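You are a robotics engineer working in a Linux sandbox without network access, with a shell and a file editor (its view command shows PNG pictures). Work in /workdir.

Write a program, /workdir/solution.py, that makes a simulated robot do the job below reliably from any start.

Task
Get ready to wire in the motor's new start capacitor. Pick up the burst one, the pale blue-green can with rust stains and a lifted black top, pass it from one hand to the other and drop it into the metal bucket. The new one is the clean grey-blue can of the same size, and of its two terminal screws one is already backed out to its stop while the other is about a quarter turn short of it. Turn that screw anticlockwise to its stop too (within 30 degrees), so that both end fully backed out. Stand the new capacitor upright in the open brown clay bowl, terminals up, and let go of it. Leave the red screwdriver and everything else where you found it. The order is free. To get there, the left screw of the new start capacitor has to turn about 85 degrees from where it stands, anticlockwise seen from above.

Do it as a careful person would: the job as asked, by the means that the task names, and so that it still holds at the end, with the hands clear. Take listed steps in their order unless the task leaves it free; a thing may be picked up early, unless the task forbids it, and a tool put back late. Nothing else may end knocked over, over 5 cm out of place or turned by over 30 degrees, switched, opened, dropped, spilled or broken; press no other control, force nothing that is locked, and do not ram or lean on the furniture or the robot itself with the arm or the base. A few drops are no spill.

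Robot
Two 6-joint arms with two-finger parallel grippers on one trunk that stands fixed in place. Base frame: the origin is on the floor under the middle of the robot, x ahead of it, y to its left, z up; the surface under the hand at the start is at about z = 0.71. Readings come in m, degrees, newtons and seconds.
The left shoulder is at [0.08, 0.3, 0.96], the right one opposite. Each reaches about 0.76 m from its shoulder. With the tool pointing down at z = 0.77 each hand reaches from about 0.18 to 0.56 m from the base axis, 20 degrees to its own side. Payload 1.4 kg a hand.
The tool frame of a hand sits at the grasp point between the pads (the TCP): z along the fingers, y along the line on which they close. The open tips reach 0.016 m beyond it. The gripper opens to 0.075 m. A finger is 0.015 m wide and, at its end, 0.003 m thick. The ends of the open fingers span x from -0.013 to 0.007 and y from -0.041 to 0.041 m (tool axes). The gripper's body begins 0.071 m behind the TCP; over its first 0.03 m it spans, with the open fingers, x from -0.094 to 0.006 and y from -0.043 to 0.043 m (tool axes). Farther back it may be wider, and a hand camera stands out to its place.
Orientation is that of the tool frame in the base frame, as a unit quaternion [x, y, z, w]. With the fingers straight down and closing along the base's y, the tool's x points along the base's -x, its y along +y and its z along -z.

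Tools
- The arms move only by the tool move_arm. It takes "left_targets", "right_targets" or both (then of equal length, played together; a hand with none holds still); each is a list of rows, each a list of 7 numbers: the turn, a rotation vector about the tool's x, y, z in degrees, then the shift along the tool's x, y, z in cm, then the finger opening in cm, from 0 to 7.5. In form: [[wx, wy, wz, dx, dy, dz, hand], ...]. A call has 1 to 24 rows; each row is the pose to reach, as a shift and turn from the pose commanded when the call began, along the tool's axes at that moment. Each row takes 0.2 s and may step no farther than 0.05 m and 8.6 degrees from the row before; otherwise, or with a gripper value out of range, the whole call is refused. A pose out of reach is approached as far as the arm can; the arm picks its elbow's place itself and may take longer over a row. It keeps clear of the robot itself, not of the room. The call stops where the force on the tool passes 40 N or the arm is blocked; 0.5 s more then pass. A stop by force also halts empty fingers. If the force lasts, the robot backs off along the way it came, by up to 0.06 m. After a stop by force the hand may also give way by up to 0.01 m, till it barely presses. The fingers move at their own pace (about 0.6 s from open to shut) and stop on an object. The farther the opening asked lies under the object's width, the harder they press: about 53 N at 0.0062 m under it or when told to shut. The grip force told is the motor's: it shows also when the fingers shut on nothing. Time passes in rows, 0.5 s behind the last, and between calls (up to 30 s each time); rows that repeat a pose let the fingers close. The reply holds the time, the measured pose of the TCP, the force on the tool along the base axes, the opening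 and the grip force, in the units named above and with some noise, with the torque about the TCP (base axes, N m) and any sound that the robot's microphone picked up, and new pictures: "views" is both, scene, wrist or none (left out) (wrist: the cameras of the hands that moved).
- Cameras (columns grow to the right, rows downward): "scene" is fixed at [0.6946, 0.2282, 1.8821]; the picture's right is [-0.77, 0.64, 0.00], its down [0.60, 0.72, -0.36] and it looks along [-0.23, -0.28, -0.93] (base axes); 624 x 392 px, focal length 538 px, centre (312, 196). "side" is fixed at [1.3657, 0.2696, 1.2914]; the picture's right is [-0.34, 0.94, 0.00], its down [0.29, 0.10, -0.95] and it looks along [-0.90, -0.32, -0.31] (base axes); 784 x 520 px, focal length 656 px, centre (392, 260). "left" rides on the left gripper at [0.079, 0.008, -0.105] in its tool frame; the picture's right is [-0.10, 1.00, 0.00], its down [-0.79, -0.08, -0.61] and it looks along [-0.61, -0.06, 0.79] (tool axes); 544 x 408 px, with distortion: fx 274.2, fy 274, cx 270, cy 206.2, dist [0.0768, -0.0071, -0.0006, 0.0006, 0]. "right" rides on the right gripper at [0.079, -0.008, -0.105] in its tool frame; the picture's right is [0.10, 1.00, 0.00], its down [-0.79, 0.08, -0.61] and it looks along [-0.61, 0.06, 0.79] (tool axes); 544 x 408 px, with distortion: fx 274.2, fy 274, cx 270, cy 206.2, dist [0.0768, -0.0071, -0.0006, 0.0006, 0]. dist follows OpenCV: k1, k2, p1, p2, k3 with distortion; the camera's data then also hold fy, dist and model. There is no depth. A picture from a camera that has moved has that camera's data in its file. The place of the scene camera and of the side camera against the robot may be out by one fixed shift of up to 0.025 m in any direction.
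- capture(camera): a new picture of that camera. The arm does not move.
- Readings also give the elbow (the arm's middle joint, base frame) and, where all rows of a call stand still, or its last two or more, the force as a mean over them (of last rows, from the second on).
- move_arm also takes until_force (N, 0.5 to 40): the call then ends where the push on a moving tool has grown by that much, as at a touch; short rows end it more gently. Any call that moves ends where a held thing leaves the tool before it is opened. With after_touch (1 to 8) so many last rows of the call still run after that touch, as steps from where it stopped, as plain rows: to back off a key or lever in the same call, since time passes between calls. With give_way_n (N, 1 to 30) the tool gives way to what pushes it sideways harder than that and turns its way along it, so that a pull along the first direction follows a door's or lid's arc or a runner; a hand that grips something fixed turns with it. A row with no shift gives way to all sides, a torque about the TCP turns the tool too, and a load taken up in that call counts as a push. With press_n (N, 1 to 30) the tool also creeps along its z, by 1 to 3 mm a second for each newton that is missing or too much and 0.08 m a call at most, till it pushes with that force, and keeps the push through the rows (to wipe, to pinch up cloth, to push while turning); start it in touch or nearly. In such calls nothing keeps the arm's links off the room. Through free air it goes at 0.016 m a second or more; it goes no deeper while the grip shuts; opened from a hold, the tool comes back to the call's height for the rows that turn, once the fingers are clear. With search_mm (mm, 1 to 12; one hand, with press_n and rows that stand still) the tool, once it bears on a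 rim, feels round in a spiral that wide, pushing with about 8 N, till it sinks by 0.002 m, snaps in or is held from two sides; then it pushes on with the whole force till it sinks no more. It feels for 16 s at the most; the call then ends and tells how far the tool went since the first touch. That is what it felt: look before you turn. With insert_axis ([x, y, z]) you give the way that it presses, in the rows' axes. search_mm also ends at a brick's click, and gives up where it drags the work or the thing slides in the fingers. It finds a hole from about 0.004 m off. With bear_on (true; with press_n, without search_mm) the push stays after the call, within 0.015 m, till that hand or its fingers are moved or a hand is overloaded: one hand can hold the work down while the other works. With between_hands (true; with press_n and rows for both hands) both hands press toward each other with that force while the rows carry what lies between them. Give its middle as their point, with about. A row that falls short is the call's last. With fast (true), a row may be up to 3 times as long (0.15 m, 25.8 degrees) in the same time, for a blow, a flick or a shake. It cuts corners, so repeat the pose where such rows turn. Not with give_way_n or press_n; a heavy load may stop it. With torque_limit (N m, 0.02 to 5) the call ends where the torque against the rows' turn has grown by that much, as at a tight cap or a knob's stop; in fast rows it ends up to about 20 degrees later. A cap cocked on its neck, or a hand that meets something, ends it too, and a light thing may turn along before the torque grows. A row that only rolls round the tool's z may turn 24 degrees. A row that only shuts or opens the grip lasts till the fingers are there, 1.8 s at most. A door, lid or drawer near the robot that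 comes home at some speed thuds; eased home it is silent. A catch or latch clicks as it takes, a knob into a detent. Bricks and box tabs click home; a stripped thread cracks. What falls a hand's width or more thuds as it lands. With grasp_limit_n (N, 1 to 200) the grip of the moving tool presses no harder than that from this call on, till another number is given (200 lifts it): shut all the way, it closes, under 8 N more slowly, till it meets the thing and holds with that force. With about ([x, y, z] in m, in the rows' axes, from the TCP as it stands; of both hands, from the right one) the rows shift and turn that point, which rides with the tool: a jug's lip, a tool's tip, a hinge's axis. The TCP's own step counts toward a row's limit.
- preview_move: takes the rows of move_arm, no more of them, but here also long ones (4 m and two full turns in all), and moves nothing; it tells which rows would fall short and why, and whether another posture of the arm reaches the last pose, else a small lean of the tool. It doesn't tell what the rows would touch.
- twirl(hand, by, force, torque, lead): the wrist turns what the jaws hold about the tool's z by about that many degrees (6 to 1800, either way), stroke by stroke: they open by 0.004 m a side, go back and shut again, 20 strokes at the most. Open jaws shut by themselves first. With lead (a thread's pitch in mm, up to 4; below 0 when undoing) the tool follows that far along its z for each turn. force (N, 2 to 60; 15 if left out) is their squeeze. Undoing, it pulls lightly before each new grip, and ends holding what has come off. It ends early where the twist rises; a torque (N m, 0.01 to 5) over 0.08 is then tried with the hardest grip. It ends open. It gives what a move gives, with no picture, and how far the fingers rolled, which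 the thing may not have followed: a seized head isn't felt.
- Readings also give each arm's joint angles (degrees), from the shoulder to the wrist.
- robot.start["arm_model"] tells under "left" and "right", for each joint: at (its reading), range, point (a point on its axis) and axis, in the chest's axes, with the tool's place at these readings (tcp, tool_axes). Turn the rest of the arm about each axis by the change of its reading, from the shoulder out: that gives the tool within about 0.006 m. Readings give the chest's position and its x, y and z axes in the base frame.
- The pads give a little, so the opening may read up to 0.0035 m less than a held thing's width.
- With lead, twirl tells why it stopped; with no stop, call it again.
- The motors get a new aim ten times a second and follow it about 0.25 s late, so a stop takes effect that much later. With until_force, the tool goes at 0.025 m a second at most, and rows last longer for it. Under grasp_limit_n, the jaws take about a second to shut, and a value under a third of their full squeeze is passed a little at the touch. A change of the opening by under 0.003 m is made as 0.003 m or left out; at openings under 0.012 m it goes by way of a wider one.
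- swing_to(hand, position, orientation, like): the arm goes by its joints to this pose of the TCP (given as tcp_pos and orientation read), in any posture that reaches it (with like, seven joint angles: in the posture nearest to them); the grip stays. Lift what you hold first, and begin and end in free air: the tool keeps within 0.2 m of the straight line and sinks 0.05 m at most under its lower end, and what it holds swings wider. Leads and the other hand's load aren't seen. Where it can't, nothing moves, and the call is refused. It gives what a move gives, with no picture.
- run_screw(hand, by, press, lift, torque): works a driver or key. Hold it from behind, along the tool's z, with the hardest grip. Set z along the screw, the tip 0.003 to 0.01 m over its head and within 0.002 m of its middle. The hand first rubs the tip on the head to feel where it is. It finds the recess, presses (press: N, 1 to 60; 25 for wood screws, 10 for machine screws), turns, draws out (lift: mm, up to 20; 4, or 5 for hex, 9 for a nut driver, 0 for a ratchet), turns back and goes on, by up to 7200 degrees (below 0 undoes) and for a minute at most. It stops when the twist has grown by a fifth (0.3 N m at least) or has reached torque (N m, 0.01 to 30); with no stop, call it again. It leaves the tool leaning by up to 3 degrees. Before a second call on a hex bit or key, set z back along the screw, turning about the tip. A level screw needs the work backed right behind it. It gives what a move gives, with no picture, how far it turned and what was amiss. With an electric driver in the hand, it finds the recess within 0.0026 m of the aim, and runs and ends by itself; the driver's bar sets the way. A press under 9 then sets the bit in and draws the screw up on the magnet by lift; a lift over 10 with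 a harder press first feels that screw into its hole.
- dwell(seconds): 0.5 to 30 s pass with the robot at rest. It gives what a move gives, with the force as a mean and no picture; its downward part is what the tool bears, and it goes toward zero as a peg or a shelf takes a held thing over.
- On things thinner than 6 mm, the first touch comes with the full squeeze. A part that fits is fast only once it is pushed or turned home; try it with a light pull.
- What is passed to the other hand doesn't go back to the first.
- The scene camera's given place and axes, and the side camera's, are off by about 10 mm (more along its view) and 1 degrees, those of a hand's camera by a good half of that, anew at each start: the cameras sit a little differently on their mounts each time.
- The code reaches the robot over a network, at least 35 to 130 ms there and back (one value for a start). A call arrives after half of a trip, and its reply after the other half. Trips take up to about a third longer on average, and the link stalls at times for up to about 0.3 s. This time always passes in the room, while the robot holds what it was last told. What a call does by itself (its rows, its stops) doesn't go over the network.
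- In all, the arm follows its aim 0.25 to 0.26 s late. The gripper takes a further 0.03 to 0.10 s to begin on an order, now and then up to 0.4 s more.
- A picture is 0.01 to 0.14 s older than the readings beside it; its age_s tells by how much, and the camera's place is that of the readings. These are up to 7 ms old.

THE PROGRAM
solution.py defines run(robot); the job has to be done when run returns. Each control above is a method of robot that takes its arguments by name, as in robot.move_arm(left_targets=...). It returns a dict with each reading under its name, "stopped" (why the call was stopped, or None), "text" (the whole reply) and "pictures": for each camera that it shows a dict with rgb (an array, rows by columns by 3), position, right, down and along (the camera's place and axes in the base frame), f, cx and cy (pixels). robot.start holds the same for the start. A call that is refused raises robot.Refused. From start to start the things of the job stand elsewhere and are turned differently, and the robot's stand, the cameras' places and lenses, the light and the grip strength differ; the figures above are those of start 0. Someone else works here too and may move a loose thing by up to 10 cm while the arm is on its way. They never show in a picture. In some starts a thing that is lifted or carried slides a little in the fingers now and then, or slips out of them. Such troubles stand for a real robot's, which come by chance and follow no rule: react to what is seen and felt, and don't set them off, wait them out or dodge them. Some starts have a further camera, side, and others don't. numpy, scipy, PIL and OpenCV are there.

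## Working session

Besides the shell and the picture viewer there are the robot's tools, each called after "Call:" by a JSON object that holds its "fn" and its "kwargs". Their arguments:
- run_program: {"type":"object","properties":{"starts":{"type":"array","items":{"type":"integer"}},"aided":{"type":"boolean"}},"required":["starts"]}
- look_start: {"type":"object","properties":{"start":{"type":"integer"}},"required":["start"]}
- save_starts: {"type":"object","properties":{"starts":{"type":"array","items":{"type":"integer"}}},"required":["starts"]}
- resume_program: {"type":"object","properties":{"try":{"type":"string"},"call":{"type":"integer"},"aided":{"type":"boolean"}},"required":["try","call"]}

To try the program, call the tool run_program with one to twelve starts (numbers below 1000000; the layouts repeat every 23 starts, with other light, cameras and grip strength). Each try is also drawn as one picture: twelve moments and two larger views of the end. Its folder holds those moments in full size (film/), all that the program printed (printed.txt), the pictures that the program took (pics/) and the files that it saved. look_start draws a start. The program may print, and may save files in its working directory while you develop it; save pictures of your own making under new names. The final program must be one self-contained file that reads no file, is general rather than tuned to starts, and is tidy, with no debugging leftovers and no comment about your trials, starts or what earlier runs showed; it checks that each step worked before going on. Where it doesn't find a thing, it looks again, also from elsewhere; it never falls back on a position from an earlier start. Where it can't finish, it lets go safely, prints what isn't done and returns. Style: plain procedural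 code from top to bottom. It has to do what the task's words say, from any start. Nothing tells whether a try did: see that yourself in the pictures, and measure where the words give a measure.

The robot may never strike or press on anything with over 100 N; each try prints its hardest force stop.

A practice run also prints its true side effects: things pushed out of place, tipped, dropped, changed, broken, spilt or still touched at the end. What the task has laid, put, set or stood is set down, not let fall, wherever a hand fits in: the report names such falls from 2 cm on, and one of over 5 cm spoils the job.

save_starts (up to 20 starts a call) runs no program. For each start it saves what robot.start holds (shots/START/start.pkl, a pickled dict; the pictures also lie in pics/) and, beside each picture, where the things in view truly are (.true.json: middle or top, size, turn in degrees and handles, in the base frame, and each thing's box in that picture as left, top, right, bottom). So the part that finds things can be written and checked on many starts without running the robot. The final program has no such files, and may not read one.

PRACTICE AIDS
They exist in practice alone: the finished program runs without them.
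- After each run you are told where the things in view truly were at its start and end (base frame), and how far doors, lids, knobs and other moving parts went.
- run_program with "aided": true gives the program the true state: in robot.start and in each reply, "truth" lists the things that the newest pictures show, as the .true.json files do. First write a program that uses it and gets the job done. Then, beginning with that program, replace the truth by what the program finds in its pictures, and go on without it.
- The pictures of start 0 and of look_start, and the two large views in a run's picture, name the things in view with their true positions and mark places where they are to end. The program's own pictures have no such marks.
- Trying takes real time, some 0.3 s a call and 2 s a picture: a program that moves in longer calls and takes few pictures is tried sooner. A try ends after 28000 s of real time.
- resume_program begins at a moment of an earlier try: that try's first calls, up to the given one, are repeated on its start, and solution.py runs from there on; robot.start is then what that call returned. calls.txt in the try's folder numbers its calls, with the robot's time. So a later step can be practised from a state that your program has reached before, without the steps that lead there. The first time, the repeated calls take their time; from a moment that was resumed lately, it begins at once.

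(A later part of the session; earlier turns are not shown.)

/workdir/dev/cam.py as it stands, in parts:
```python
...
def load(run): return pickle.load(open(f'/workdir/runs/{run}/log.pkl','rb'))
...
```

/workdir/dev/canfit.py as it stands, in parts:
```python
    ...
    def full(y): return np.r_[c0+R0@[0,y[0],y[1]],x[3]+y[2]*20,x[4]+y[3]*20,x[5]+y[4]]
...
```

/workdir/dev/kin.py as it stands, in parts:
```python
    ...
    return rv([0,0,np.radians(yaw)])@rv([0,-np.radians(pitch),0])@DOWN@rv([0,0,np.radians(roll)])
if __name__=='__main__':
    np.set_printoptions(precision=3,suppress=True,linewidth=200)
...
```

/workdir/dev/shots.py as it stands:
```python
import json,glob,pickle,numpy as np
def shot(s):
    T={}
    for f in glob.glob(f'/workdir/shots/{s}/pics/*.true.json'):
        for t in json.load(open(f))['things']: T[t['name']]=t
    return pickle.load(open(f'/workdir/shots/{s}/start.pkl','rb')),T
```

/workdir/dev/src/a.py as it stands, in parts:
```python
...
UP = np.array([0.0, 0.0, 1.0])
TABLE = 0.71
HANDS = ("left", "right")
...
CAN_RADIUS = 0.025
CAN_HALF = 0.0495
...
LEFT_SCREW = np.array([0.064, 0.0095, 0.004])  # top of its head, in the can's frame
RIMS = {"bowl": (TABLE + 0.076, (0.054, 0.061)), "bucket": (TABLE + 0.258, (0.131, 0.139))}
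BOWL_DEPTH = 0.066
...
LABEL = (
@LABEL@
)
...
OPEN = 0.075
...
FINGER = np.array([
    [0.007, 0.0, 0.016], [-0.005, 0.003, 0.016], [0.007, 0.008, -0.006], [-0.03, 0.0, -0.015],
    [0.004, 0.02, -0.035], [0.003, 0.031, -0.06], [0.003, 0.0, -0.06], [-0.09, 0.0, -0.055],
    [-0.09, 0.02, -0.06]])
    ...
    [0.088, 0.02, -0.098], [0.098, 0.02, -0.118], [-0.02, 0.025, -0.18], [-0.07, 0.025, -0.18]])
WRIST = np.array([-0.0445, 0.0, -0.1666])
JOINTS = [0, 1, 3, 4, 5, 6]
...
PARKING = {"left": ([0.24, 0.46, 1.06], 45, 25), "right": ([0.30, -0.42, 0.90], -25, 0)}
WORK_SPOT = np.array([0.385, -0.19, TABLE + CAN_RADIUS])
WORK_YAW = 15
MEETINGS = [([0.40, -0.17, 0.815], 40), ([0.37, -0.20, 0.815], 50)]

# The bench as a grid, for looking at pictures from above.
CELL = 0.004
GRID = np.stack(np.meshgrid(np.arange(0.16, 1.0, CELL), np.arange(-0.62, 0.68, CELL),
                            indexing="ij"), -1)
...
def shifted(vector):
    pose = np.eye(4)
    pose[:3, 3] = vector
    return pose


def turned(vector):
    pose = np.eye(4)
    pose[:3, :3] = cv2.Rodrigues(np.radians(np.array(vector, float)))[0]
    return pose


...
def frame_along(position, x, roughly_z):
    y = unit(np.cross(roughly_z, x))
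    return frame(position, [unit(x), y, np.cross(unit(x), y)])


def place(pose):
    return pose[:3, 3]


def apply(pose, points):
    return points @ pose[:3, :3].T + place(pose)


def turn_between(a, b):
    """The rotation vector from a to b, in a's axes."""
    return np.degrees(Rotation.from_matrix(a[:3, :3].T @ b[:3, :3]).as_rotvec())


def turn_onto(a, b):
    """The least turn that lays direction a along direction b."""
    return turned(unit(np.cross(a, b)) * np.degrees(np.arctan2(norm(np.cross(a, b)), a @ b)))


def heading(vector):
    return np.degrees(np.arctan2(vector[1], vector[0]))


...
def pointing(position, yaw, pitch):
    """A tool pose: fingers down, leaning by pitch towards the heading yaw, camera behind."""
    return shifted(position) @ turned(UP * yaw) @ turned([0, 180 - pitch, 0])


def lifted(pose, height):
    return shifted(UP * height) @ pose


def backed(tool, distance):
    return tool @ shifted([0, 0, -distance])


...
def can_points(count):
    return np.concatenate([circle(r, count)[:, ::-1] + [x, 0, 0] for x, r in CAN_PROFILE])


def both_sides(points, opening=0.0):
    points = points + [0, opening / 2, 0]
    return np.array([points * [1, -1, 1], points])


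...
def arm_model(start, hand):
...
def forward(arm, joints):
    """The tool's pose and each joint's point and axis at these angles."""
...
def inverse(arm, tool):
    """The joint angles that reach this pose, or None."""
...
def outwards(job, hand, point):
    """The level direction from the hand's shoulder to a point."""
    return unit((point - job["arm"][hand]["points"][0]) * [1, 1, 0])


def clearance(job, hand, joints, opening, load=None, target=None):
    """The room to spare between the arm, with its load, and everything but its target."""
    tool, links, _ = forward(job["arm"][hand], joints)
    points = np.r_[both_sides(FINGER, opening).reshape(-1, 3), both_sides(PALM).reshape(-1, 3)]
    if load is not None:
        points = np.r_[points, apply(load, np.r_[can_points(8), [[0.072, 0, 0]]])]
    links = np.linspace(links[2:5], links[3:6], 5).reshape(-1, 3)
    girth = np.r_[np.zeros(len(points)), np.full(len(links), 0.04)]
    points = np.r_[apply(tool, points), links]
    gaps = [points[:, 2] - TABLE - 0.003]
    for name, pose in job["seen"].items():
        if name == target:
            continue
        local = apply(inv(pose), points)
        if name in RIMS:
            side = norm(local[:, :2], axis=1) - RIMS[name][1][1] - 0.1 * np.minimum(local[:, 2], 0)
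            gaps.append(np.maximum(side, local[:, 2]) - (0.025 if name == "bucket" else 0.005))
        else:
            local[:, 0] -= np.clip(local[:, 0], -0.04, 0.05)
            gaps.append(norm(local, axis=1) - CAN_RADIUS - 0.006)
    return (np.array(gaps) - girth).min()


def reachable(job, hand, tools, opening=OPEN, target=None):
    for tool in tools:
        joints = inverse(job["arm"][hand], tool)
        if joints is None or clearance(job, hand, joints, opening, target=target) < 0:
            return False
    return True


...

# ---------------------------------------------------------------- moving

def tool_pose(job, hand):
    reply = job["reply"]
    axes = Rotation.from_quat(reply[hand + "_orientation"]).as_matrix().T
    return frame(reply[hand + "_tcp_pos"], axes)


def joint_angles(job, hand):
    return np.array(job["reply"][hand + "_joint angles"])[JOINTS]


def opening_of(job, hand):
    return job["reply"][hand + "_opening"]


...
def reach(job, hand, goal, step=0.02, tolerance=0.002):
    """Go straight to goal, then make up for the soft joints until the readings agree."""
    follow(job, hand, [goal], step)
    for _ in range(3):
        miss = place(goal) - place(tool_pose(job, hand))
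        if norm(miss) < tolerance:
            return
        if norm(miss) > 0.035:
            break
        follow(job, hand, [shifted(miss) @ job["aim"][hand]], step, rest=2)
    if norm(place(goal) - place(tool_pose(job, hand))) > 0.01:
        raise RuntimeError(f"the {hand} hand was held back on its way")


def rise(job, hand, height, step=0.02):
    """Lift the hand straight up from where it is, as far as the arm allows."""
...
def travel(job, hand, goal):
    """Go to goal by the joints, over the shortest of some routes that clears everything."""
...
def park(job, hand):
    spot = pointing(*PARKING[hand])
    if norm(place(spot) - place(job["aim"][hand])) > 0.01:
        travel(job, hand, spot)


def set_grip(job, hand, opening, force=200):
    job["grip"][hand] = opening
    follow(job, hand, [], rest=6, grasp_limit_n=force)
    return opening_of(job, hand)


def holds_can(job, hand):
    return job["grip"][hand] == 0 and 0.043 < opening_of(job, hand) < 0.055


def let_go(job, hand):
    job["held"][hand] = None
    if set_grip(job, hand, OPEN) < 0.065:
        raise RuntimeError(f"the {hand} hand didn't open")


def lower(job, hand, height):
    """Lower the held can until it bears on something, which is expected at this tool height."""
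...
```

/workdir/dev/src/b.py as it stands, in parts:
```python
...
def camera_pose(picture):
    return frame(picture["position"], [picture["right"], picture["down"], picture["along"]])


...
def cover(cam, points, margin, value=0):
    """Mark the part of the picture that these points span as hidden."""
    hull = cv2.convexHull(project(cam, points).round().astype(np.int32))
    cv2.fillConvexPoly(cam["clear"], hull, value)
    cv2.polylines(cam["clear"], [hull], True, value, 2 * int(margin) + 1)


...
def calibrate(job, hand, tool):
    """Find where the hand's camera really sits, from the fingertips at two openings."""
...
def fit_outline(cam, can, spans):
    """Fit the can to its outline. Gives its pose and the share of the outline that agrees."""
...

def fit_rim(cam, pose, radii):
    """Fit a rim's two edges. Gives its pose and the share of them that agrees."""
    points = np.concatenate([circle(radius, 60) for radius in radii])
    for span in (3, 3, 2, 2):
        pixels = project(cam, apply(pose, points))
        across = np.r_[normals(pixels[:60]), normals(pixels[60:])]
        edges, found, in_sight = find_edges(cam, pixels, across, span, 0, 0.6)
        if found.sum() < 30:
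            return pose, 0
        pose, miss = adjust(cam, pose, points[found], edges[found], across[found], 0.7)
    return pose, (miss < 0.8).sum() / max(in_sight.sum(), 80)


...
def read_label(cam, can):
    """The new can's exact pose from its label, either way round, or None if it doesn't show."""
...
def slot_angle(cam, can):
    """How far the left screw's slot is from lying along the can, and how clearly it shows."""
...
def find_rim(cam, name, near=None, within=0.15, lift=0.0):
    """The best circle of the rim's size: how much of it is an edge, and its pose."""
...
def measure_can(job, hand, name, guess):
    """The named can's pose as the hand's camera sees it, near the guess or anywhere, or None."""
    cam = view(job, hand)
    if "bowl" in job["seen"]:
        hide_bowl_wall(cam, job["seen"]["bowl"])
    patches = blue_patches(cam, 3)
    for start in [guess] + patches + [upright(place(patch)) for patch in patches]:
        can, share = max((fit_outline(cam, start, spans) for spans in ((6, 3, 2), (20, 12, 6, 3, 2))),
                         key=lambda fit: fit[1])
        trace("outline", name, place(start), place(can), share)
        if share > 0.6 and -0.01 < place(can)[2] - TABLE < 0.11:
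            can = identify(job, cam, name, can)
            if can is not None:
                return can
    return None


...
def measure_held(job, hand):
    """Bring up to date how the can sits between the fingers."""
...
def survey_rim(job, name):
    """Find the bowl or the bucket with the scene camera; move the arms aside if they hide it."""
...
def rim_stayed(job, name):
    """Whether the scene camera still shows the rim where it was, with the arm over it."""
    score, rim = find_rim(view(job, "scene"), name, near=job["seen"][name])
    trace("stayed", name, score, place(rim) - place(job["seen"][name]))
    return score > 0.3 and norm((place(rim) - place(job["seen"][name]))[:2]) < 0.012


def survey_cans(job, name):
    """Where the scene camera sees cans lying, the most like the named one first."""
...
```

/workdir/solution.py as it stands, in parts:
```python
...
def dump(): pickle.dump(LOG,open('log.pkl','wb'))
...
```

```bash
cd /workdir; cat > dev/src/c.py <<'E'


def find_can(job, hand, name):
    """Look for the can where it last was, then from the scene camera, then all over the bench."""
    def guesses():
        if name in job["seen"]:
            yield job["seen"].pop(name)
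        park(job, hand)
        yield from survey_cans(job, name)[:3]
        for x, y in itertools.product((0.37, 0.52, 0.67), (-0.38, -0.2, -0.02, 0.16)):
            yield shifted([x, y, TABLE + CAN_RADIUS])

    for guess in guesses():
        yaw = heading(outwards(job, hand, place(guess)))
        poses = (backed(pointing(place(guess), yaw, pitch), distance)
                 for distance in (0.12, 0.2) for pitch in (15, 30, 45, 60))
        pose = first_reachable(job, hand, poses)
        if pose is None:
            continue
        travel(job, hand, pose)
        can = measure_can(job, hand, name, guess)
        if can is not None:
            job["seen"] = {other: pose for other, pose in job["seen"].items()
                           if other in RIMS or norm(place(pose) - place(can)) > 0.04}
            job["seen"][name] = settled(can)
            trace("found", name, place(can), can[:3, 0], can[:3, 2])
            return job["seen"][name]
    raise RuntimeError(f"the {name} can isn't to be found")


def measure_bowl(job):
    """Find the bowl with the right hand's camera, and put the scene camera right by it."""
    before = survey_rim(job, "bowl")
    yaw = heading(outwards(job, "right", place(before)))
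    poses = (backed(pointing(place(before), yaw, pitch), distance)
             for distance in (0.14, 0.2, 0.26) for pitch in (35, 45, 55))
    for pose in poses:
        if not reachable(job, "right", [pose]):
            continue
        travel(job, "right", pose)
        cam = view(job, "right")
        rims = (find_rim(cam, "bowl", before, 0.14, lift)[1] for lift in (0, -0.012, 0.012, -0.024, 0.024))
        rim, share = max((fit_rim(cam, rim, RIMS["bowl"][1]) for rim in rims), key=lambda fit: fit[1])
        trace("bowl", place(rim), rim[:3, 2], share)
        if share > 0.5:
            break
    else:
        raise RuntimeError("the hand's camera can't make out the bowl")
    hand = place(cam["tool"])
    centre = hand + apply(turn_onto(rim[:3, 2], UP), place(rim) - hand)
    park(job, "right")
    if norm(place(survey_rim(job, "bowl")) - place(before)) > 0.008:
        raise RuntimeError("the bowl was moved")
    trace("bowl centre", centre, centre - place(job["seen"]["bowl"]))
    job["offset"]["scene"] += (centre - place(job["seen"]["bowl"])) * [1, 1, 0]


# ---------------------------------------------------------------- handling cans

def lying(can):
    return abs(can[2, 0]) < 0.25 and place(can)[2] < TABLE + 0.045


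def settled(can):
    """A lying can's pose, put level on the bench."""
    if not lying(can):
        return can
    return frame_along(np.r_[place(can)[:2], TABLE + CAN_RADIUS], can[:3, 0] * [1, 1, 0], can[:3, 2])


def facing_hand(job, hand, can):
    """The can's frame, rolled until its z points to where the hand comes from."""
    side = UP if lying(can) else 0.3 * UP - outwards(job, hand, place(can))
    return frame_along(place(can), can[:3, 0], side)


def facing_palm(held):
    """The frame of a can in the tool's, rolled until its z points to the palm."""
    return frame_along(place(held), held[:3, 0], -UP)


def roll_from(reference, can):
    return heading((inv(reference) @ can)[1:3, 1])


def grasp_at(along, pitch, roll=0, flip=0):
    """A tool pose in a can's frame: so far along it, leaning along it by pitch, round it by roll."""
    tool = turned([roll, 0, 0]) @ turned(UP * flip) @ pointing([along, 0, 0], 0, pitch)
    return backed(tool, 0.002 + 0.0003 * min(abs(roll), 20))


def first_grasp(job, hand, name, grasps):
    can = facing_hand(job, hand, job["seen"][name])
    for grasp in grasps:
        if reachable(job, hand, [can @ grasp, backed(can @ grasp, 0.09)], 0.066, name):
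            return grasp
    return None


def any_grasp(job, hand, name):
    """A grasp round the middle, from the label's side as far as the bench allows."""
    can = job["seen"][name]
    label = np.clip(roll_from(facing_hand(job, hand, can), can), -20, 20) * (name == "new")
    pitches = (10, 25, 40, 55, 70, -10, -25, -40)
    grasps = (grasp_at(along, pitch, roll, flip) @ turned(UP * twist)
              for twist in (0, 20, -20) for along in (0, 0.03, -0.03) for flip in (0, 180)
              for roll in (label, 0, 20, -20) for pitch in pitches)
    return first_grasp(job, hand, name, grasps)


def close_on(job, hand, can):
    """Shut the fingers on the can, which they draw square between them."""
    set_grip(job, hand, 0)
    if not holds_can(job, hand):
        raise RuntimeError(f"the {hand} hand missed the can")
    held = inv(tool_pose(job, hand)) @ can
    job["held"][hand] = frame_along(place(held) * [1, 0, 1], held[:3, 0] * [1, 0, 1], held[:3, 2])


def pick_up(job, hand, name, grasp):
    """Take the can from where it was last seen, looking at it twice more on the way down."""
    if grasp is None:
        raise RuntimeError(f"the {hand} hand can't get at the {name} can")
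    can = job["seen"][name]
    set_grip(job, hand, OPEN if abs(grasp[2, 1]) < 0.1 else 0.066)
    travel(job, hand, backed(facing_hand(job, hand, can) @ grasp, 0.09))
    for distance in (0.045, 0):
        now = measure_can(job, hand, name, can)
        if now is None or norm(place(now) - place(can)) > 0.03 or abs(now[:3, 0] @ can[:3, 0]) < 0.95:
            raise RuntimeError(f"the {name} can isn't where it was")
        can = now if now[:3, 0] @ can[:3, 0] > 0 else now @ turned(UP * 180)
        reach(job, hand, backed(facing_hand(job, hand, can) @ grasp, distance))
    close_on(job, hand, can)
    job["holding"] = name
    del job["seen"][name]
    rise(job, hand, 0.055)
    measure_held(job, hand)


def lay_down(job, hand):
    """Lay the held can on a free spot, as nearly label up and pointing ahead as the hand can."""
    name, held = job["holding"], job["held"][hand]
    side = facing_palm(held)
    tilt = np.clip(-roll_from(side, held), -20, 20) * (name == "new")
    tools = (shifted(WORK_SPOT + [0, y, 0]) @ turned(UP * (WORK_YAW + way * yaw))
             @ turned([roll, 0, 0]) @ inv(side)
             for yaw in range(0, 181, 15) for way in (1, -1) for y in (0, 0.09, 0.18)
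             for roll in (tilt, tilt / 2, 0))
    tool = next((tool for tool in tools if reachable(job, hand, [tool, lifted(tool, 0.06)], 0.06, load=held)), None)
    if tool is None:
        raise RuntimeError(f"there is no free spot for the {name} can")
    travel(job, hand, lifted(tool, 0.035))
    lower(job, hand, place(tool)[2])
    let_go(job, hand, 0.062)
    job["seen"][name] = settled(tool_pose(job, hand) @ held)
    follow(job, hand, [backed(job["aim"][hand], 0.07)], 0.015)
    set_grip(job, hand, OPEN)


def arrange(job, name, plan):
    """Lay the can afresh until plan(job) finds a way to go on with it, and give that way."""
    for _ in range(7):
        find_can(job, "right", name)
        way = plan(job)
        if way is not None:
            return way
        pick_up(job, "right", name, any_grasp(job, "right", name))
        lay_down(job, "right")
    raise RuntimeError(f"the {name} can won't lie as it is needed")


# ---------------------------------------------------------------- the burst can

def meeting_for(job, side):
    """Where the can should be for the hands to meet, when the right one holds it like this."""
    for spot, yaw in MEETINGS:
        can = shifted(spot) @ turned(UP * yaw)
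        giver, taker = can @ turned([GIVING_ROLL, 0, 0]) @ inv(side), can @ taking_grasp(side)
        if (reachable(job, "right", [giver, backed(giver, 0.08)], target="burst")
                and reachable(job, "left", [taker, backed(taker, 0.12)], target="burst")):
            return can
    return None


def taking_grasp(side):
    """The left hand's grasp, across the right one's and well along the can from it."""
    along = max(place(inv(side))[0] - 0.052, -0.036)
    return turned([TAKING_ROLL, 0, 0]) @ pointing([along, 0, 0], 180, -5)


def passing_grasp(job):
    grasps = (grasp_at(0.028, pitch, 0, flip) for pitch in (10, 18, 25) for flip in (0, 180))
    return first_grasp(job, "right", "burst", grasps)


def pass_can(job):
    """Pick the burst can up by its far half and hand its near half to the left hand."""
    if job["held"]["right"] is not None:
        lay_down(job, "right")
    pick_up(job, "right", "burst", arrange(job, "burst", passing_grasp))
    held = job["held"]["right"]
    if held[0, 0] > 0:
        held = job["held"]["right"] = held @ turned(UP * 180)
    can = meeting_for(job, facing_palm(held))
    if can is None:
        raise RuntimeError("there is no room for the hands to meet")
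    travel(job, "right", can @ turned([GIVING_ROLL, 0, 0]) @ inv(facing_palm(held)))
    travel(job, "left", backed(can @ taking_grasp(facing_palm(held)), 0.12))
    measure_held(job, "right")
    side = facing_palm(job["held"]["right"])
    if place(inv(side))[0] < 0.012:
        raise RuntimeError("the can has slid, so that too little of it is free")
    can = tool_pose(job, "right") @ side
    for distance in (0.07, 0.035, 0):
        cam = view(job, "left")
        for finger in both_sides(FINGER, 2 * CAN_RADIUS):
            cover(cam, apply(can @ inv(side), finger), 0)
        seen, share = best_fit(cam, can)
        trace("taking", place(seen), seen[:3, 0], place(can), share)
        if share < 0.5 or norm(place(seen) - place(can)) > 0.045 or not holds_can(job, "right"):
            raise RuntimeError("the left hand doesn't see the can in the right one")
        can = frame_along(place(seen), seen[:3, 0], can[:3, 2])
        reach(job, "left", backed(facing_hand_up(can) @ taking_grasp(side), distance), 0.015)
    close_on(job, "left", can)
    let_go(job, "right")
    job["passed"] = True
    follow(job, "right", [backed(job["aim"]["right"], 0.08)], 0.015)
    park(job, "right")


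def facing_hand_up(can):
    return frame_along(place(can), can[:3, 0], UP)


def bin_burst_can(job):
    """Get the burst can into the left hand by way of the right one, and drop it into the bucket."""
    if job["passed"] and job["held"]["left"] is None:
        find_can(job, "right", "burst")
        park(job, "right")
        grasp = any_grasp(job, "left", "burst")
        if grasp is not None:
            pick_up(job, "left", "burst", grasp)
    if job["held"]["left"] is None:
        survey_rim(job, "bucket")
        pass_can(job)
    measure_held(job, "left")
    mouth = place(survey_rim(job, "bucket"))
    out, held = outwards(job, "left", mouth), job["held"]["left"]
    tools = (pointing(mouth - short * out + UP * height, heading(out), pitch) @ shifted(-place(held))
             for short in (0, 0.02, 0.04) for height in (0.085, 0.11, 0.14) for pitch in range(15, 91, 15))
    tool = first_reachable(job, "left", tools, held)
    if tool is None:
        raise RuntimeError("the bucket is out of reach")
    travel(job, "left", lifted(tool, 0.015))
    if not rim_stayed(job, "bucket"):
        raise RuntimeError("the bucket isn't where it was")
    if not holds_can(job, "left"):
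        raise RuntimeError("the can slipped out on the way to the bucket")
    let_go(job, "left")
    park(job, "left")


# ---------------------------------------------------------------- the new can

def on_screw(can, lift=0.0, turn=0.0):
    """The tool pose with the fingertips on either side of the left screw's head."""
    return can @ pointing(LEFT_SCREW + UP * lift, SCREW_YAW + turn, 0) @ shifted(-PINCH)


def screw_in_reach(job):
    can = job["seen"]["new"]
    tools = [on_screw(can, 0.045)] + [on_screw(can, 0.005, turn) for turn in (0, 35, 70, 110)]
    suits = lying(can) and can[2, 2] > 0.9 and reachable(job, "right", tools, 0.014, "new")
    return can if suits else None


def track_label(job, can):
    """Read the new can's pose afresh. Gives it with the camera that saw it."""
    cam = view(job, "right")
    now = read_label(cam, can)
    if now is None:
        now = read_label(cam, best_fit(cam, can)[0])
    if now is None or norm(place(now) - place(can)) > 0.025:
        raise RuntimeError("the new can isn't where it was")
    return now, cam


def pinch_screw(job, can):
    """Feel the way down by the camera and shut the fingertips on the screw's head."""
    set_grip(job, "right", 0.014)
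    travel(job, "right", on_screw(can, 0.045))
    can, cam = track_label(job, can)
    for lift, tolerance in ((0.04, 0.004), (0.013, 0.0015), (0.005, 0.0012), (0, 0.0009)):
        for _ in range(6):
            miss = inv(cam["tool"]) @ on_screw(can, lift)
            trace("servo", lift, 1000 * place(miss), turn_between(np.eye(4), miss))
            if np.abs(place(miss) / [1.5, 1.5, 1]).max() < tolerance:
                break
            follow(job, "right", [job["aim"]["right"] @ miss], 0.01, rest=3)
            can, cam = track_label(job, can)
        else:
            raise RuntimeError("the fingertips don't settle over the screw")
    width = set_grip(job, "right", 0, force=20)
    trace("pinch", width)
    if not 0.0045 < width < 0.0075:
        raise RuntimeError("the fingertips missed the screw's head")
    return can


def turn_screw(job):
    """Turn the left screw with the fingertips until it takes the can along, which is its stop."""
    if job["held"]["right"] is not None:
        lay_down(job, "right")
    start, cam = track_label(job, pinch_screw(job, arrange(job, "new", screw_in_reach)))
    can, hold, at_stop = start, inv(start) @ cam["tool"], False
    for step in (20, 20, 20, 15, 8, 6, 6, 6, 6, 6):
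        pivot = job["aim"]["right"] @ shifted(PINCH)
        follow(job, "right", [pivot @ turned(UP * -angle) @ shifted(-PINCH)
                              for angle in np.linspace(0, step, 6)[1:]], rest=2)
        can, cam = track_label(job, can)
        gained = -turn_between(hold, inv(can) @ cam["tool"])[2]
        at_stop = turn_between(start, can)[2] > 5
        trace("turn", gained, turn_between(start, can), opening_of(job, "right"), slot_angle(cam, can))
        if at_stop or opening_of(job, "right") < 0.0045:
            break
    job["turned"] += gained
    set_grip(job, "right", 0.013)
    follow(job, "right", [backed(job["aim"]["right"], 0.03)], 0.008, rest=2)
    set_grip(job, "right", OPEN)
    can, cam = track_label(job, can)
    job["seen"]["new"] = settled(can)
    slot, depth = slot_angle(cam, can)
    trace("slot", slot, depth, job["turned"])
    if not at_stop or (job["turned"] < 65 and abs(slot) > 20):
        raise RuntimeError("the screw isn't at its stop yet")


def standing_pose(job, held):
    """The tool pose that stands the held can in the middle of the bowl, or None."""
    floor = place(job["seen"]["bowl"]) - UP * BOWL_DEPTH
    out = outwards(job, "right", floor)
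    for short, swing in itertools.product((0, 0.005, 0.01, 0.015), (0, 15, -15)):
        can = turned(UP * swing) @ frame_along(np.zeros(3), UP, -out)
        tool = shifted(floor - short * out + UP * CAN_HALF) @ can @ inv(facing_palm(held))
        if reachable(job, "right", [tool, lifted(tool, 0.1), backed(tool, 0.08)], target=("bowl", "new")):
            return tool, short
    return None, np.inf


def standing_grasp(job):
    """A grasp near the top that lets the hand stand the can in the bowl, as near its middle as can be."""
    grasps = [backed(grasp_at(0.03, pitch), 0.002) for pitch in (-18, -12, -8)]
    shorts = [standing_pose(job, inv(grasp))[1] for grasp in grasps]
    if min(shorts) == np.inf:
        raise RuntimeError("the bowl is out of reach")
    return first_grasp(job, "right", "new", [grasps[k] for k in np.argsort(shorts, kind="stable") if shorts[k] < np.inf])


def stands_in_bowl(job, can):
    inside = norm((place(can) - place(job["seen"]["bowl"]))[:2]) < 0.035
    return inside and can[2, 0] > np.cos(np.radians(14))


def stand_new_can(job):
    """Stand the new can in the bowl, terminals up, and see that it stays so."""
    survey_rim(job, "bowl")
    if job["held"]["right"] is not None and standing_pose(job, job["held"]["right"])[0] is None:
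        lay_down(job, "right")
    if job["held"]["right"] is None:
        pick_up(job, "right", "new", arrange(job, "new", standing_grasp))
        survey_rim(job, "bowl")
    for move in (travel, reach):
        tool = standing_pose(job, job["held"]["right"])[0]
        if tool is None:
            raise RuntimeError("the bowl can't be reached with this hold")
        move(job, "right", lifted(tool, BOWL_DEPTH + (0.04 if move is travel else 0.02)))
        measure_held(job, "right")
    if not rim_stayed(job, "bowl"):
        raise RuntimeError("the bowl isn't where it was")
    reach(job, "right", lifted(tool, 0.025), 0.01)
    lower(job, "right", place(tool)[2])
    can = tool_pose(job, "right") @ job["held"]["right"]
    let_go(job, "right")
    job["seen"]["new"] = can
    follow(job, "right", [lifted(backed(job["aim"]["right"], 0.08), 0.01)], 0.012, rest=2)
    can = measure_can(job, "right", "new", can)
    trace("stands", None if can is None else (place(can), can[:3, 0]), place(job["seen"]["bowl"]))
    park(job, "right")
    survey_rim(job, "bowl")
    if can is None or not stands_in_bowl(job, can):
        raise RuntimeError("the new can doesn't stand in the bowl")


# ---------------------------------------------------------------- the job

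def get_ready(job):
    """Lift the hands clear, find everything and put the cameras right."""
    if "bucket" not in job["seen"]:
        rise(job, "left", 1.04 - place(job["aim"]["left"])[2])
    for hand in HANDS:
        park(job, hand)
    survey_rim(job, "bucket")
    calibrate(job, "right", pointing([0.34, -0.2, 0.86], 15, 0))
    measure_bowl(job)
    survey_rim(job, "bucket")
    survey_rim(job, "bowl")
    job["seen"].update(zip(("burst", "new"), survey_cans(job, "burst")))
    calibrate(job, "left", pointing([0.34, -0.05, 0.86], -50, 0))
    park(job, "left")


def recover(job):
    """After a mishap: keep hold of a can that is still held, and free and park the empty hands."""
    for hand in HANDS:
        held = job["held"][hand]
        if held is not None and holds_can(job, hand):
            rise(job, hand, max(0.0, 0.8 - place(tool_pose(job, hand))[2]))
            continue
        if held is not None:
            job["seen"][job["holding"]] = shifted(np.r_[apply(tool_pose(job, hand), place(held))[:2], TABLE + CAN_RADIUS])
            job["held"][hand] = None
        if norm(place(pointing(*PARKING[hand])) - place(job["aim"][hand])) > 0.01:
            set_grip(job, hand, min(OPEN, opening_of(job, hand) + 0.01))
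            if inverse(job["arm"][hand], backed(job["aim"][hand], 0.06)) is not None:
                follow(job, hand, [backed(job["aim"][hand], 0.06)], 0.015)
            set_grip(job, hand, OPEN)
            park(job, hand)


def put_down(job):
    for hand in HANDS:
        if job["held"][hand] is not None:
            lay_down(job, hand)
        park(job, hand)


def attempt(job, step, tries):
    """Do a step, beginning it again after each mishap. Tells whether it got done."""
    for count in range(tries):
        try:
            if count:
                recover(job)
            step(job)
            return True
        except (RuntimeError, job["robot"].Refused) as mishap:
            print(f"{step.__name__}: {mishap}")
    return False


def run(robot):
    start = robot.start
    job = {"robot": robot, "reply": start, "seen": {}, "holding": None, "passed": False, "turned": 0,
           "held": dict.fromkeys(HANDS), "grip": dict.fromkeys(HANDS, OPEN),
           "arm": {hand: arm_model(start, hand) for hand in HANDS},
           "offset": {name: np.zeros(3) for name in (*HANDS, "scene")}}
    job["aim"] = {hand: tool_pose(job, hand) for hand in HANDS}
    job["mount"] = {hand: inv(job["aim"][hand]) @ camera_pose(start["pictures"][hand])
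                    for hand in HANDS}
    ready = attempt(job, get_ready, 4)
    for step, outcome in ((bin_burst_can, "the burst capacitor is in the bucket"),
                          (turn_screw, "the new capacitor's left screw is backed out"),
                          (stand_new_can, "the new capacitor stands in the bowl")):
        if ready and attempt(job, step, TRIES):
            print("Done:", outcome)
        else:
            print("NOT done:", outcome)
            attempt(job, recover, 2)
            attempt(job, put_down, 2)
E
python3 - <<'E'
import re
p='/workdir/dev/src/a.py'; s=open(p).read()
s=s.replace('''MEETINGS = [([0.40, -0.17, 0.815], 40), ([0.37, -0.20, 0.815], 50)]
''','''MEETINGS = [([0.40, -0.17, 0.815], 40), ([0.37, -0.20, 0.815], 50)]
GIVING_ROLL, TAKING_ROLL = 35, -65  # the hands' leans round the can as it is passed
SCREW_YAW = -42  # the hand's heading against the can's as it takes the screw
TRIES = 8
''')
s=s.replace('''WRIST = np.array''','''PINCH = np.array([0.002, 0.0, 0.0128])  # where the top of a screw's head sits between the tips
WRIST = np.array''')
s=s.replace('''load=None, target=None):
    """The room to spare between the arm, with its load, and everything but its target."""''','''load=None, targets=()):
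    """The room to spare between the arm, with its load, and everything but its targets."""''')
s=s.replace('''        if name == target:
''','''        if name in targets:
''')
s=s.replace('''    if load is not None:
        points = np.r_[points, apply(load, np.r_[can_points(8), [[0.072, 0, 0]]])]
    links = np.linspace(links[2:5], links[3:6], 5).reshape(-1, 3)
    girth = np.r_[np.zeros(len(points)), np.full(len(links), 0.04)]
''','''    links = np.linspace(links[2:5], links[3:6], 5).reshape(-1, 3)
    girth = np.r_[np.zeros(len(points)), np.full(len(links), 0.04)]
    if load is not None:
        body = np.r_[can_points(8), [[0.072, 0, 0]]]
        points, girth = np.r_[apply(load, body), points], np.r_[np.full(len(body), -0.004), girth]
''')
i=s.index('def reachable('); j=s.index('# ---------------------------------------------------------------- moving')
s=s[:i]+'''def reachable(job, hand, tools, opening=OPEN, load=None, targets=()):
    for tool in tools:
        joints = inverse(job["arm"][hand], tool)
        if joints is None or clearance(job, hand, joints, opening, load, targets) < 0:
            return False
    return True


def first_reachable(job, hand, tools, load=None):
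    return next((tool for tool in tools if reachable(job, hand, [tool], load=load)), None)


'''+s[j:]
s=s.replace('''def let_go(job, hand):
    job["held"][hand] = None
    if set_grip(job, hand, OPEN) < 0.065:''','''def let_go(job, hand, opening=OPEN):
    job["held"][hand] = None
    if set_grip(job, hand, opening) < opening - 0.005:''')
s=s.replace('''        miss = place(goal) - place(tool_pose(job, hand))
        if norm(miss) < tolerance:
            return
        if norm(miss) > 0.035:
            break
        follow(job, hand, [shifted(miss) @ job["aim"][hand]], step, rest=2)''','''        miss = inv(tool_pose(job, hand)) @ goal
        if norm(place(miss)) < tolerance:
            return
        if norm(place(miss)) > 0.035:
            break
        follow(job, hand, [job["aim"][hand] @ miss], step, rest=2)''')
open(p,'w').write(s)
p='/workdir/dev/src/c.py'; s=open(p).read()
s=s.replace('0.066, name)','0.066, targets=[name])').replace('target="burst"','targets=["burst"]').replace('0.014, "new")','0.014, targets=["new"])').replace('target=("bowl", "new")','targets=["bowl", "new"]').replace('0.06, load=held)','0.06, held)')
open(p,'w').write(s)
p='/workdir/dev/src/b.py'; s=open(p).read()
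s=s.replace('''def fit_rim(''','''def best_fit(cam, can):
    """Fit the outline once from close by and once from afar, and give the better."""
    return max((fit_outline(cam, can, spans) for spans in ((6, 3, 2), (20, 12, 6, 3, 2))),
               key=lambda fit: fit[1])


def fit_rim(''')
s=s.replace('''        can, share = max((fit_outline(cam, start, spans) for spans in ((6, 3, 2), (20, 12, 6, 3, 2))),
                         key=lambda fit: fit[1])
''','''        can, share = best_fit(cam, start)
''')
open(p,'w').write(s)
E
cat > dev/build.py <<'E'
import sys,re,textwrap
def source(final):
    s=''.join(open(f'/workdir/dev/src/{k}.py').read() for k in 'abc')
    lab=open('/workdir/dev/label.b85').read().strip()
    s=s.replace('@LABEL@','\n'.join('    "%s"'%lab[i:i+90] for i in range(0,len(lab),90)))
    if final: return re.sub(r'(?m)^ *trace\(.*\n','',s)
    return s+open('/workdir/dev/src/dev.py').read()
if __name__=='__main__':
    final='final' in sys.argv
    s=source(final)
    for a in sys.argv[1:]:
        if a.endswith('.py'): s+=open(a).read()
    open('/workdir/solution.py','w').write(s); print(len(s.splitlines()),'lines')
    open('/workdir/dev/sol.py','w').write(source(False))
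E
cat > dev/src/dev.py <<'E'


# ---- development only
import pickle, time, traceback
np.set_printoptions(precision=4, suppress=True, linewidth=220)
LOG, COUNT, QUIET = [], [0], [False]
def trace(*a):
    if not QUIET[0]: print('   ', *[round(float(x), 4) if isinstance(x, (float, np.floating)) else x for x in a])
_view, _run, _follow = view, run, follow
def view(job, name):
    cam = _view(job, name)
    keep = {k: v for k, v in cam.items() if k != 'log'}
    keep['rgb'] = cam['rgb'].astype(np.uint8); keep['clear'] = cam['clear'].astype(np.uint8)
    state = {k: pickle.loads(pickle.dumps(v)) for k, v in job.items() if k not in ('robot', 'reply')}
    state['reply'] = {k: v for k, v in job['reply'].items() if k != 'pictures'}
    LOG.append((name, keep, state, TRUTH[0]))
    print(f'  view {len(LOG) - 1} {name} (call {COUNT[0]})')
    return cam
TRUTH = [None]
class Spy:
    def __init__(s, r): s.r, s.start, s.Refused = r, r.start, r.Refused
    def capture(s, **k):
        COUNT[0] += 1; rep = s.r.capture(**k); TRUTH[0] = rep.get('truth'); return rep
    def move_arm(s, **k):
        COUNT[0] += 1; rep = s.r.move_arm(**k)
        if 'out of reach' in rep['text'] or rep['stopped'] or 'ound' in rep['text'] or 'clear' in rep['text']:
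            print('  TEXT', rep['text'][:420].replace('\n', ' | '))
        return rep
def follow(job, hand, path, *a, **k):
    import sys
    who = sys._getframe(1).f_code.co_name + '<' + sys._getframe(2).f_code.co_name
    try: return _follow(job, hand, path, *a, **k)
    finally:
        r = job['reply']; t = tool_pose(job, hand)
        if not QUIET[0]: print(f"  {COUNT[0]} t{r['clock']} {hand[0]} {who} p", place(t).round(3), 'err', (1000 * (place(t) - place(job['aim'][hand]))).round(0), turn_between(job['aim'][hand], t).round(1), 'F', r[hand + '_wrist_force'], 'o', r[hand + '_opening'], 'q', joint_angles(job, hand).round(0))
def run(robot):
    try: _run(Spy(robot))
    except Exception: print(traceback.format_exc())
    finally: pickle.dump(LOG, open('log.pkl', 'wb'))
E
python3 dev/build.py; cd dev; cat > t.py <<'E'
from sol import *
from shots import shot
import time
exec(open('kin.py').read().split("if __name__")[0])
def mkjob(s):
    start,T=shot(s)
    job = {"robot": None, "reply": start, "seen": {}, "holding": None, "passed": False, "turned": 0,
           "held": dict.fromkeys(HANDS), "grip": dict.fromkeys(HANDS, OPEN),
           "arm": {hand: arm_model(start, hand) for hand in HANDS},
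           "offset": {name: np.zeros(3) for name in (*HANDS, "scene")}}
    job["aim"] = {hand: tool_pose(job, hand) for hand in HANDS}
    return job,T
if __name__=='__main__':
  job,T=mkjob(0)
  rng=np.random.default_rng(0)
  for h in HANDS:
    A=job['arm'][h]; bad=0;t=time.time()
    for k in range(400):
        q=rng.uniform([-60,-10,25,-80,20,-110],[60,100,150,80,160,110])
        tool=forward(A,q)[0]
        if place(tool)[2]<0.72 or place(tool)[0]<0.2: continue
        r=inverse(A,tool)
        if r is None or np.abs(r-q).max()>1: bad+=1; print(q.round(),r)
    print(h,bad,time.time()-t, inverse(A,pointing(*PARKING[h])))
E
python3 t.py
```

```text
1364 lines
[ 55.  69. 139.  71. 132. -83.] None
[-56.  72. 124.  74.  25.  69.] None
left 2 0.41460490226745605 [-41.1804 -17.3065 101.5578  70.7909  91.6125   3.4561]
right 0 0.40265941619873047 [-26.3387  11.4816 110.4313  58.0922  89.9969  -1.3418]
```

```bash
cd /workdir/dev; cat > t2.py <<'E'
from t import *
import pickle
class Fake:
    def __init__(s): s.rep=None
    def capture(s,camera): return s.rep
def jobfor(L):
    start=L[0][1]
    job = {"robot": Fake(), "reply": start, "seen": {}, "holding": None, "passed": False, "turned": 0,
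           "held": dict.fromkeys(HANDS), "grip": dict.fromkeys(HANDS, OPEN),
           "arm": {hand: arm_model(start, hand) for hand in HANDS},
           "offset": {name: np.zeros(3) for name in (*HANDS, "scene")}}
    job["aim"] = {hand: tool_pose(job, hand) for hand in HANDS}
    job["mount"] = {hand: inv(job["aim"][hand]) @ camera_pose(start["pictures"][hand]) for hand in HANDS}
    return job
if __name__=='__main__':
  L=pickle.load(open('/workdir/runs/009_start1/log.pkl','rb')); job=jobfor(L); job['offset']['right']=np.array([3.357,-0.98,1.2])/1000
  for i,(tag,rep,_) in enumerate(L):
    if i<4 or 'right' not in rep.get('pictures',{}): continue
    job['reply']=job['robot'].rep=rep
    t=[x for x in rep['truth'] if x['name']=='new start capacitor']
    if not t: continue
    yaw=t[0]['yaw']+90
    g=shifted(t[0]['centre'])@turned(UP*yaw)@shifted([-0.0105,0.006,0])
    t0=time.time(); print('---',i)
    can=measure_can(job,'right','new',g)
    if can is not None:
        cam=LOG[-1][1]; cam=view(job,'right')
        print(i,place(can),'slot',slot_angle(cam,can),[x.get('now') for x in rep['truth'] if 'left screw of the new' in x['name']],round(time.time()-t0,2))
E
python3 t2.py | grep -v "  view"
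```

```text
--- 4
    outline new [ 0.5185 -0.044   0.735 ] [ 0.5187 -0.0459  0.735 ] 0.9828
    label 0.9672 70 0.0498
    identify new 0.353 0.0034 True
4 [ 0.5189 -0.0459  0.734 ] slot (np.int64(80), np.float32(0.0062139514)) [1110.0] 0.32
--- 5
    outline new [ 0.5185 -0.044   0.735 ] [ 0.5201 -0.0488  0.7344] 0.6903
    label few marks 0.6737 6
    identify new 0.3022 0.0085 False
    ends 92.6978 85.6758
5 [ 0.5201 -0.0488  0.7344] slot (np.int64(10), np.float32(0.03531885)) [1110.0] 0.18
--- 6
    outline new [ 0.5185 -0.04    0.735 ] [ 0.5264 -0.0441  0.7284] 0.6711
    label unlike 0.3555
    identify new 0.332 0.0075 False
    ends 89.4067 87.6411
6 [ 0.5264 -0.0441  0.7284] slot (np.int64(-5), np.float32(0.028799344)) [1110.0] 0.17
--- 7
    outline new [ 0.5115 -0.044   0.736 ] [ 0.5132 -0.0488  0.7371] 0.831
    label few marks 0.6056 6
    identify new 0.3239 0.0003 False
    ends 106.5361 90.3691
7 [ 0.5132 -0.0488  0.7371] slot (np.int64(20), np.float32(0.047134496)) [1110.0] 0.16
--- 8
    outline new [ 0.3445 -0.102   0.747 ] [ 0.3448 -0.1046  0.7469] 0.831
    label few marks 0.6208 6
    identify new 0.314 0.006 False
    ends 90.3105 90.5967
8 [ 0.3448 -0.1046  0.7469] slot (np.int64(25), np.float32(0.023138523)) [1110.0] 0.18
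--- 9
    outline new [ 0.3485 -0.099   0.735 ] [ 0.3486 -0.1015  0.7337] 0.8873
    label few marks 0.6593 6
    identify new 0.3232 0.0079 False
    ends 92.958 95.25
9 [ 0.3486 -0.1015  0.7337] slot (np.int64(20), np.float32(0.0344388)) [1110.0] 0.17
--- 10
    outline new [ 0.3485 -0.099   0.735 ] [ 0.3491 -0.102   0.7334] 0.8246
    label few marks 0.7474 7
    identify new 0.3035 0.0067 False
    ends 87.6133 97.1045
10 [ 0.3491 -0.102   0.7334] slot (np.int64(10), np.float32(0.052765276)) [1110.0] 0.17
--- 11
    outline new [ 0.3485 -0.099   0.735 ] [ 0.3496 -0.1024  0.7347] 0.9906
    label 0.9637 71 0.0421
    identify new 0.3705 0.0096 True
11 [ 0.3494 -0.1024  0.7339] slot (np.int64(35), np.float32(0.005503559)) [1110.0] 0.23
--- 12
    outline new [ 0.3485 -0.099   0.735 ] [ 0.3472 -0.1036  0.735 ] 0.9634
    label 0.9346 51 0.0508
    identify new 0.323 0.0118 True
12 [ 0.348  -0.1042  0.7334] slot (np.int64(-90), np.float32(0.2645938)) [1110.0] 0.22
--- 13
    outline new [ 0.3485 -0.099   0.735 ] [ 0.3474 -0.1035  0.735 ] 1.0
    label 0.9349 51 0.0522
    identify new 0.3282 0.0121 True
13 [ 0.3482 -0.1041  0.7334] slot (np.int64(-90), np.float32(0.3592846)) [1110.0] 0.23
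--- 14
    outline new [ 0.3485 -0.099   0.735 ] [ 0.3472 -0.1037  0.7346] 0.9639
    label 0.9391 41 0.0603
    identify new 0.3324 0.0143 True
14 [ 0.348  -0.1042  0.7334] slot (np.int64(-90), np.float32(0.42822704)) [1110.0] 0.22
--- 15
    outline new [ 0.3485 -0.099   0.735 ] [ 0.3473 -0.104   0.7345] 0.9634
    label 0.932 41 0.0576
    identify new 0.329 0.0143 True
15 [ 0.3481 -0.1045  0.7332] slot (np.int64(-90), np.float32(0.7084331)) [1110.0] 0.21
--- 16
    outline new [ 0.3485 -0.099   0.735 ] [ 0.3473 -0.1039  0.7344] 0.9744
    label 0.9325 42 0.0547
    identify new 0.3342 0.0164 True
16 [ 0.3482 -0.1044  0.7333] slot (np.int64(-85), np.float32(0.5867594)) [1110.0] 0.22
--- 17
    outline new [ 0.3485 -0.099   0.735 ] [ 0.3474 -0.1043  0.7343] 0.96
    label 0.9411 41 0.053
    identify new 0.3356 0.0131 True
17 [ 0.348  -0.1047  0.7333] slot (np.int64(-85), np.float32(0.5035672)) [1110.0] 0.21
--- 18
    outline new [ 0.3485 -0.099   0.735 ] [ 0.3472 -0.1042  0.7343] 0.9333
    label 0.9416 41 0.0574
    identify new 0.3311 0.0127 True
18 [ 0.3479 -0.1047  0.7333] slot (np.int64(-85), np.float32(0.5692692)) [1110.0] 0.22
--- 19
    outline new [ 0.3485 -0.099   0.735 ] [ 0.3476 -0.1041  0.7343] 0.9722
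    label 0.934 41 0.0569
    identify new 0.3299 0.0121 True
19 [ 0.3482 -0.1046  0.7332] slot (np.int64(-85), np.float32(0.7325513)) [1110.0] 0.22
--- 20
    outline new [ 0.3485 -0.099   0.735 ] [ 0.3477 -0.104   0.7343] 0.9718
    label 0.934 41 0.0679
    identify new 0.3328 0.013 True
20 [ 0.3483 -0.1045  0.7332] slot (np.int64(85), np.float32(0.8757769)) [1110.0] 0.21
--- 21
    outline new [ 0.3485 -0.099   0.735 ] [ 0.3476 -0.1039  0.7342] 1.0
    label 0.9288 41 0.0678
    identify new 0.3323 0.0128 True
21 [ 0.3482 -0.1045  0.7331] slot (np.int64(85), np.float32(0.9438861)) [1110.0] 0.22
--- 22
    outline new [ 0.3484 -0.1002  0.735 ] [ 0.3475 -0.1039  0.7341] 0.9726
    label 0.9258 42 0.0606
    identify new 0.334 0.0133 True
22 [ 0.3481 -0.1044  0.733 ] slot (np.int64(60), np.float32(0.6698444)) [1110.1] 0.21
--- 23
    outline new [ 0.3484 -0.1002  0.735 ] [ 0.3469 -0.1043  0.7342] 1.0
    label 0.9048 37 0.0642
    identify new 0.324 0.0111 True
23 [ 0.347  -0.1045  0.7334] slot (np.int64(-80), np.float32(0.7712814)) [1135.6] 0.23
--- 24
    outline new [ 0.3484 -0.1002  0.735 ] [ 0.3472 -0.1046  0.734 ] 1.0
    label 0.8008 35 0.0548
    identify new 0.2823 -0.0036 True
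24 [ 0.3476 -0.1045  0.7334] slot (np.int64(-75), np.float32(0.39810616)) [1162.1] 0.29
--- 25
    outline new [ 0.3484 -0.1002  0.735 ] [ 0.3478 -0.1045  0.7339] 0.9859
    label 0.859 40 0.077
    identify new 0.3189 -0.006 True
25 [ 0.3482 -0.1041  0.7331] slot (np.int64(-20), np.float32(0.53285605)) [1188.9] 0.26
--- 26
    outline new [ 0.3486 -0.1089  0.735 ] [ 0.3508 -0.1138  0.7338] 0.9506
    label 0.8375 46 0.0561
    identify new 0.3307 -0.006 True
26 [ 0.3511 -0.1133  0.7331] slot (np.int64(5), np.float32(0.70102215)) [1200.0] 0.21
--- 27
    outline new [ 0.3486 -0.1089  0.735 ] [ 0.3504 -0.1133  0.7341] 0.961
    label 0.8443 47 0.0565
    identify new 0.329 -0.0042 True
27 [ 0.3507 -0.1129  0.7334] slot (np.int64(-10), np.float32(0.36494017)) [1199.9] 0.21
--- 28
    outline new [ 0.3486 -0.1089  0.735 ] [ 0.3502 -0.1123  0.7337] 0.973
    label 0.8518 55 0.0546
    identify new 0.3306 -0.0058 True
28 [ 0.3501 -0.1124  0.7338] slot (np.int64(0), np.float32(0.42628518)) [1199.9] 0.22
```

```bash
cd /workdir; python3 - <<'E'
p='/workdir/dev/src/c.py'; s=open(p).read()
s=s.replace('''        can = now if now[:3, 0] @ can[:3, 0] > 0 else now @ turned(UP * 180)
''','''        can = frame_along(place(now), now[:3, 0] * np.sign(now[:3, 0] @ can[:3, 0]), can[:3, 2])
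''')
open(p,'w').write(s)
E
python3 dev/build.py
cat > dev/sheet.py <<'E'
import pickle,sys,cv2,numpy as np,glob
def find(run): return sorted(glob.glob(f'/workdir/runs/{run}*'))[0]
def load(run):
    L=pickle.load(open(find(run)+'/log.pkl','rb'))
    return L
def getcam(L,i):
    c=dict(L[i][1]); c['rgb']=c['rgb'].astype(np.float32); c['log']=np.log(c['rgb']+12); c['clear']=c['clear'].astype(np.float32); return c
def tile(ims,cols,out='/workdir/dev/m1.png'):
    h=max(i.shape[0] for i in ims); w=max(i.shape[1] for i in ims)
    ims=[cv2.copyMakeBorder(i,0,h-i.shape[0],0,w-i.shape[1],0) for i in ims]
    while len(ims)%cols: ims.append(ims[0]*0)
    cv2.imwrite(out,np.vstack([np.hstack(ims[k:k+cols]) for k in range(0,len(ims),cols)]))
def picture(L,i,scale=1,mask=True):
    name,cam=L[i][:2]; im=cam['rgb'][:,:,::-1].copy()
    if mask: cv2.drawContours(im,cv2.findContours(cam['clear'],cv2.RETR_LIST,cv2.CHAIN_APPROX_NONE)[0],-1,(0,0,255),1)
    im=cv2.resize(im,None,fx=scale,fy=scale,interpolation=cv2.INTER_AREA if scale<1 else cv2.INTER_CUBIC)
    cv2.putText(im,f'{i} {name}',(5,18),0,0.55,(0,255,255),2); return im
if __name__=='__main__':
    a=sys.argv; L=load(a[1]); ids=[]
    for x in a[4:]:
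        ids+= list(range(int(x.split('-')[0]),min(len(L),int(x.split('-')[1])+1))) if '-' in x else [int(x)]
    tile([picture(L,i,float(a[3])) for i in ids or range(len(L))],int(a[2]))
E
```

```text
1364 lines
```

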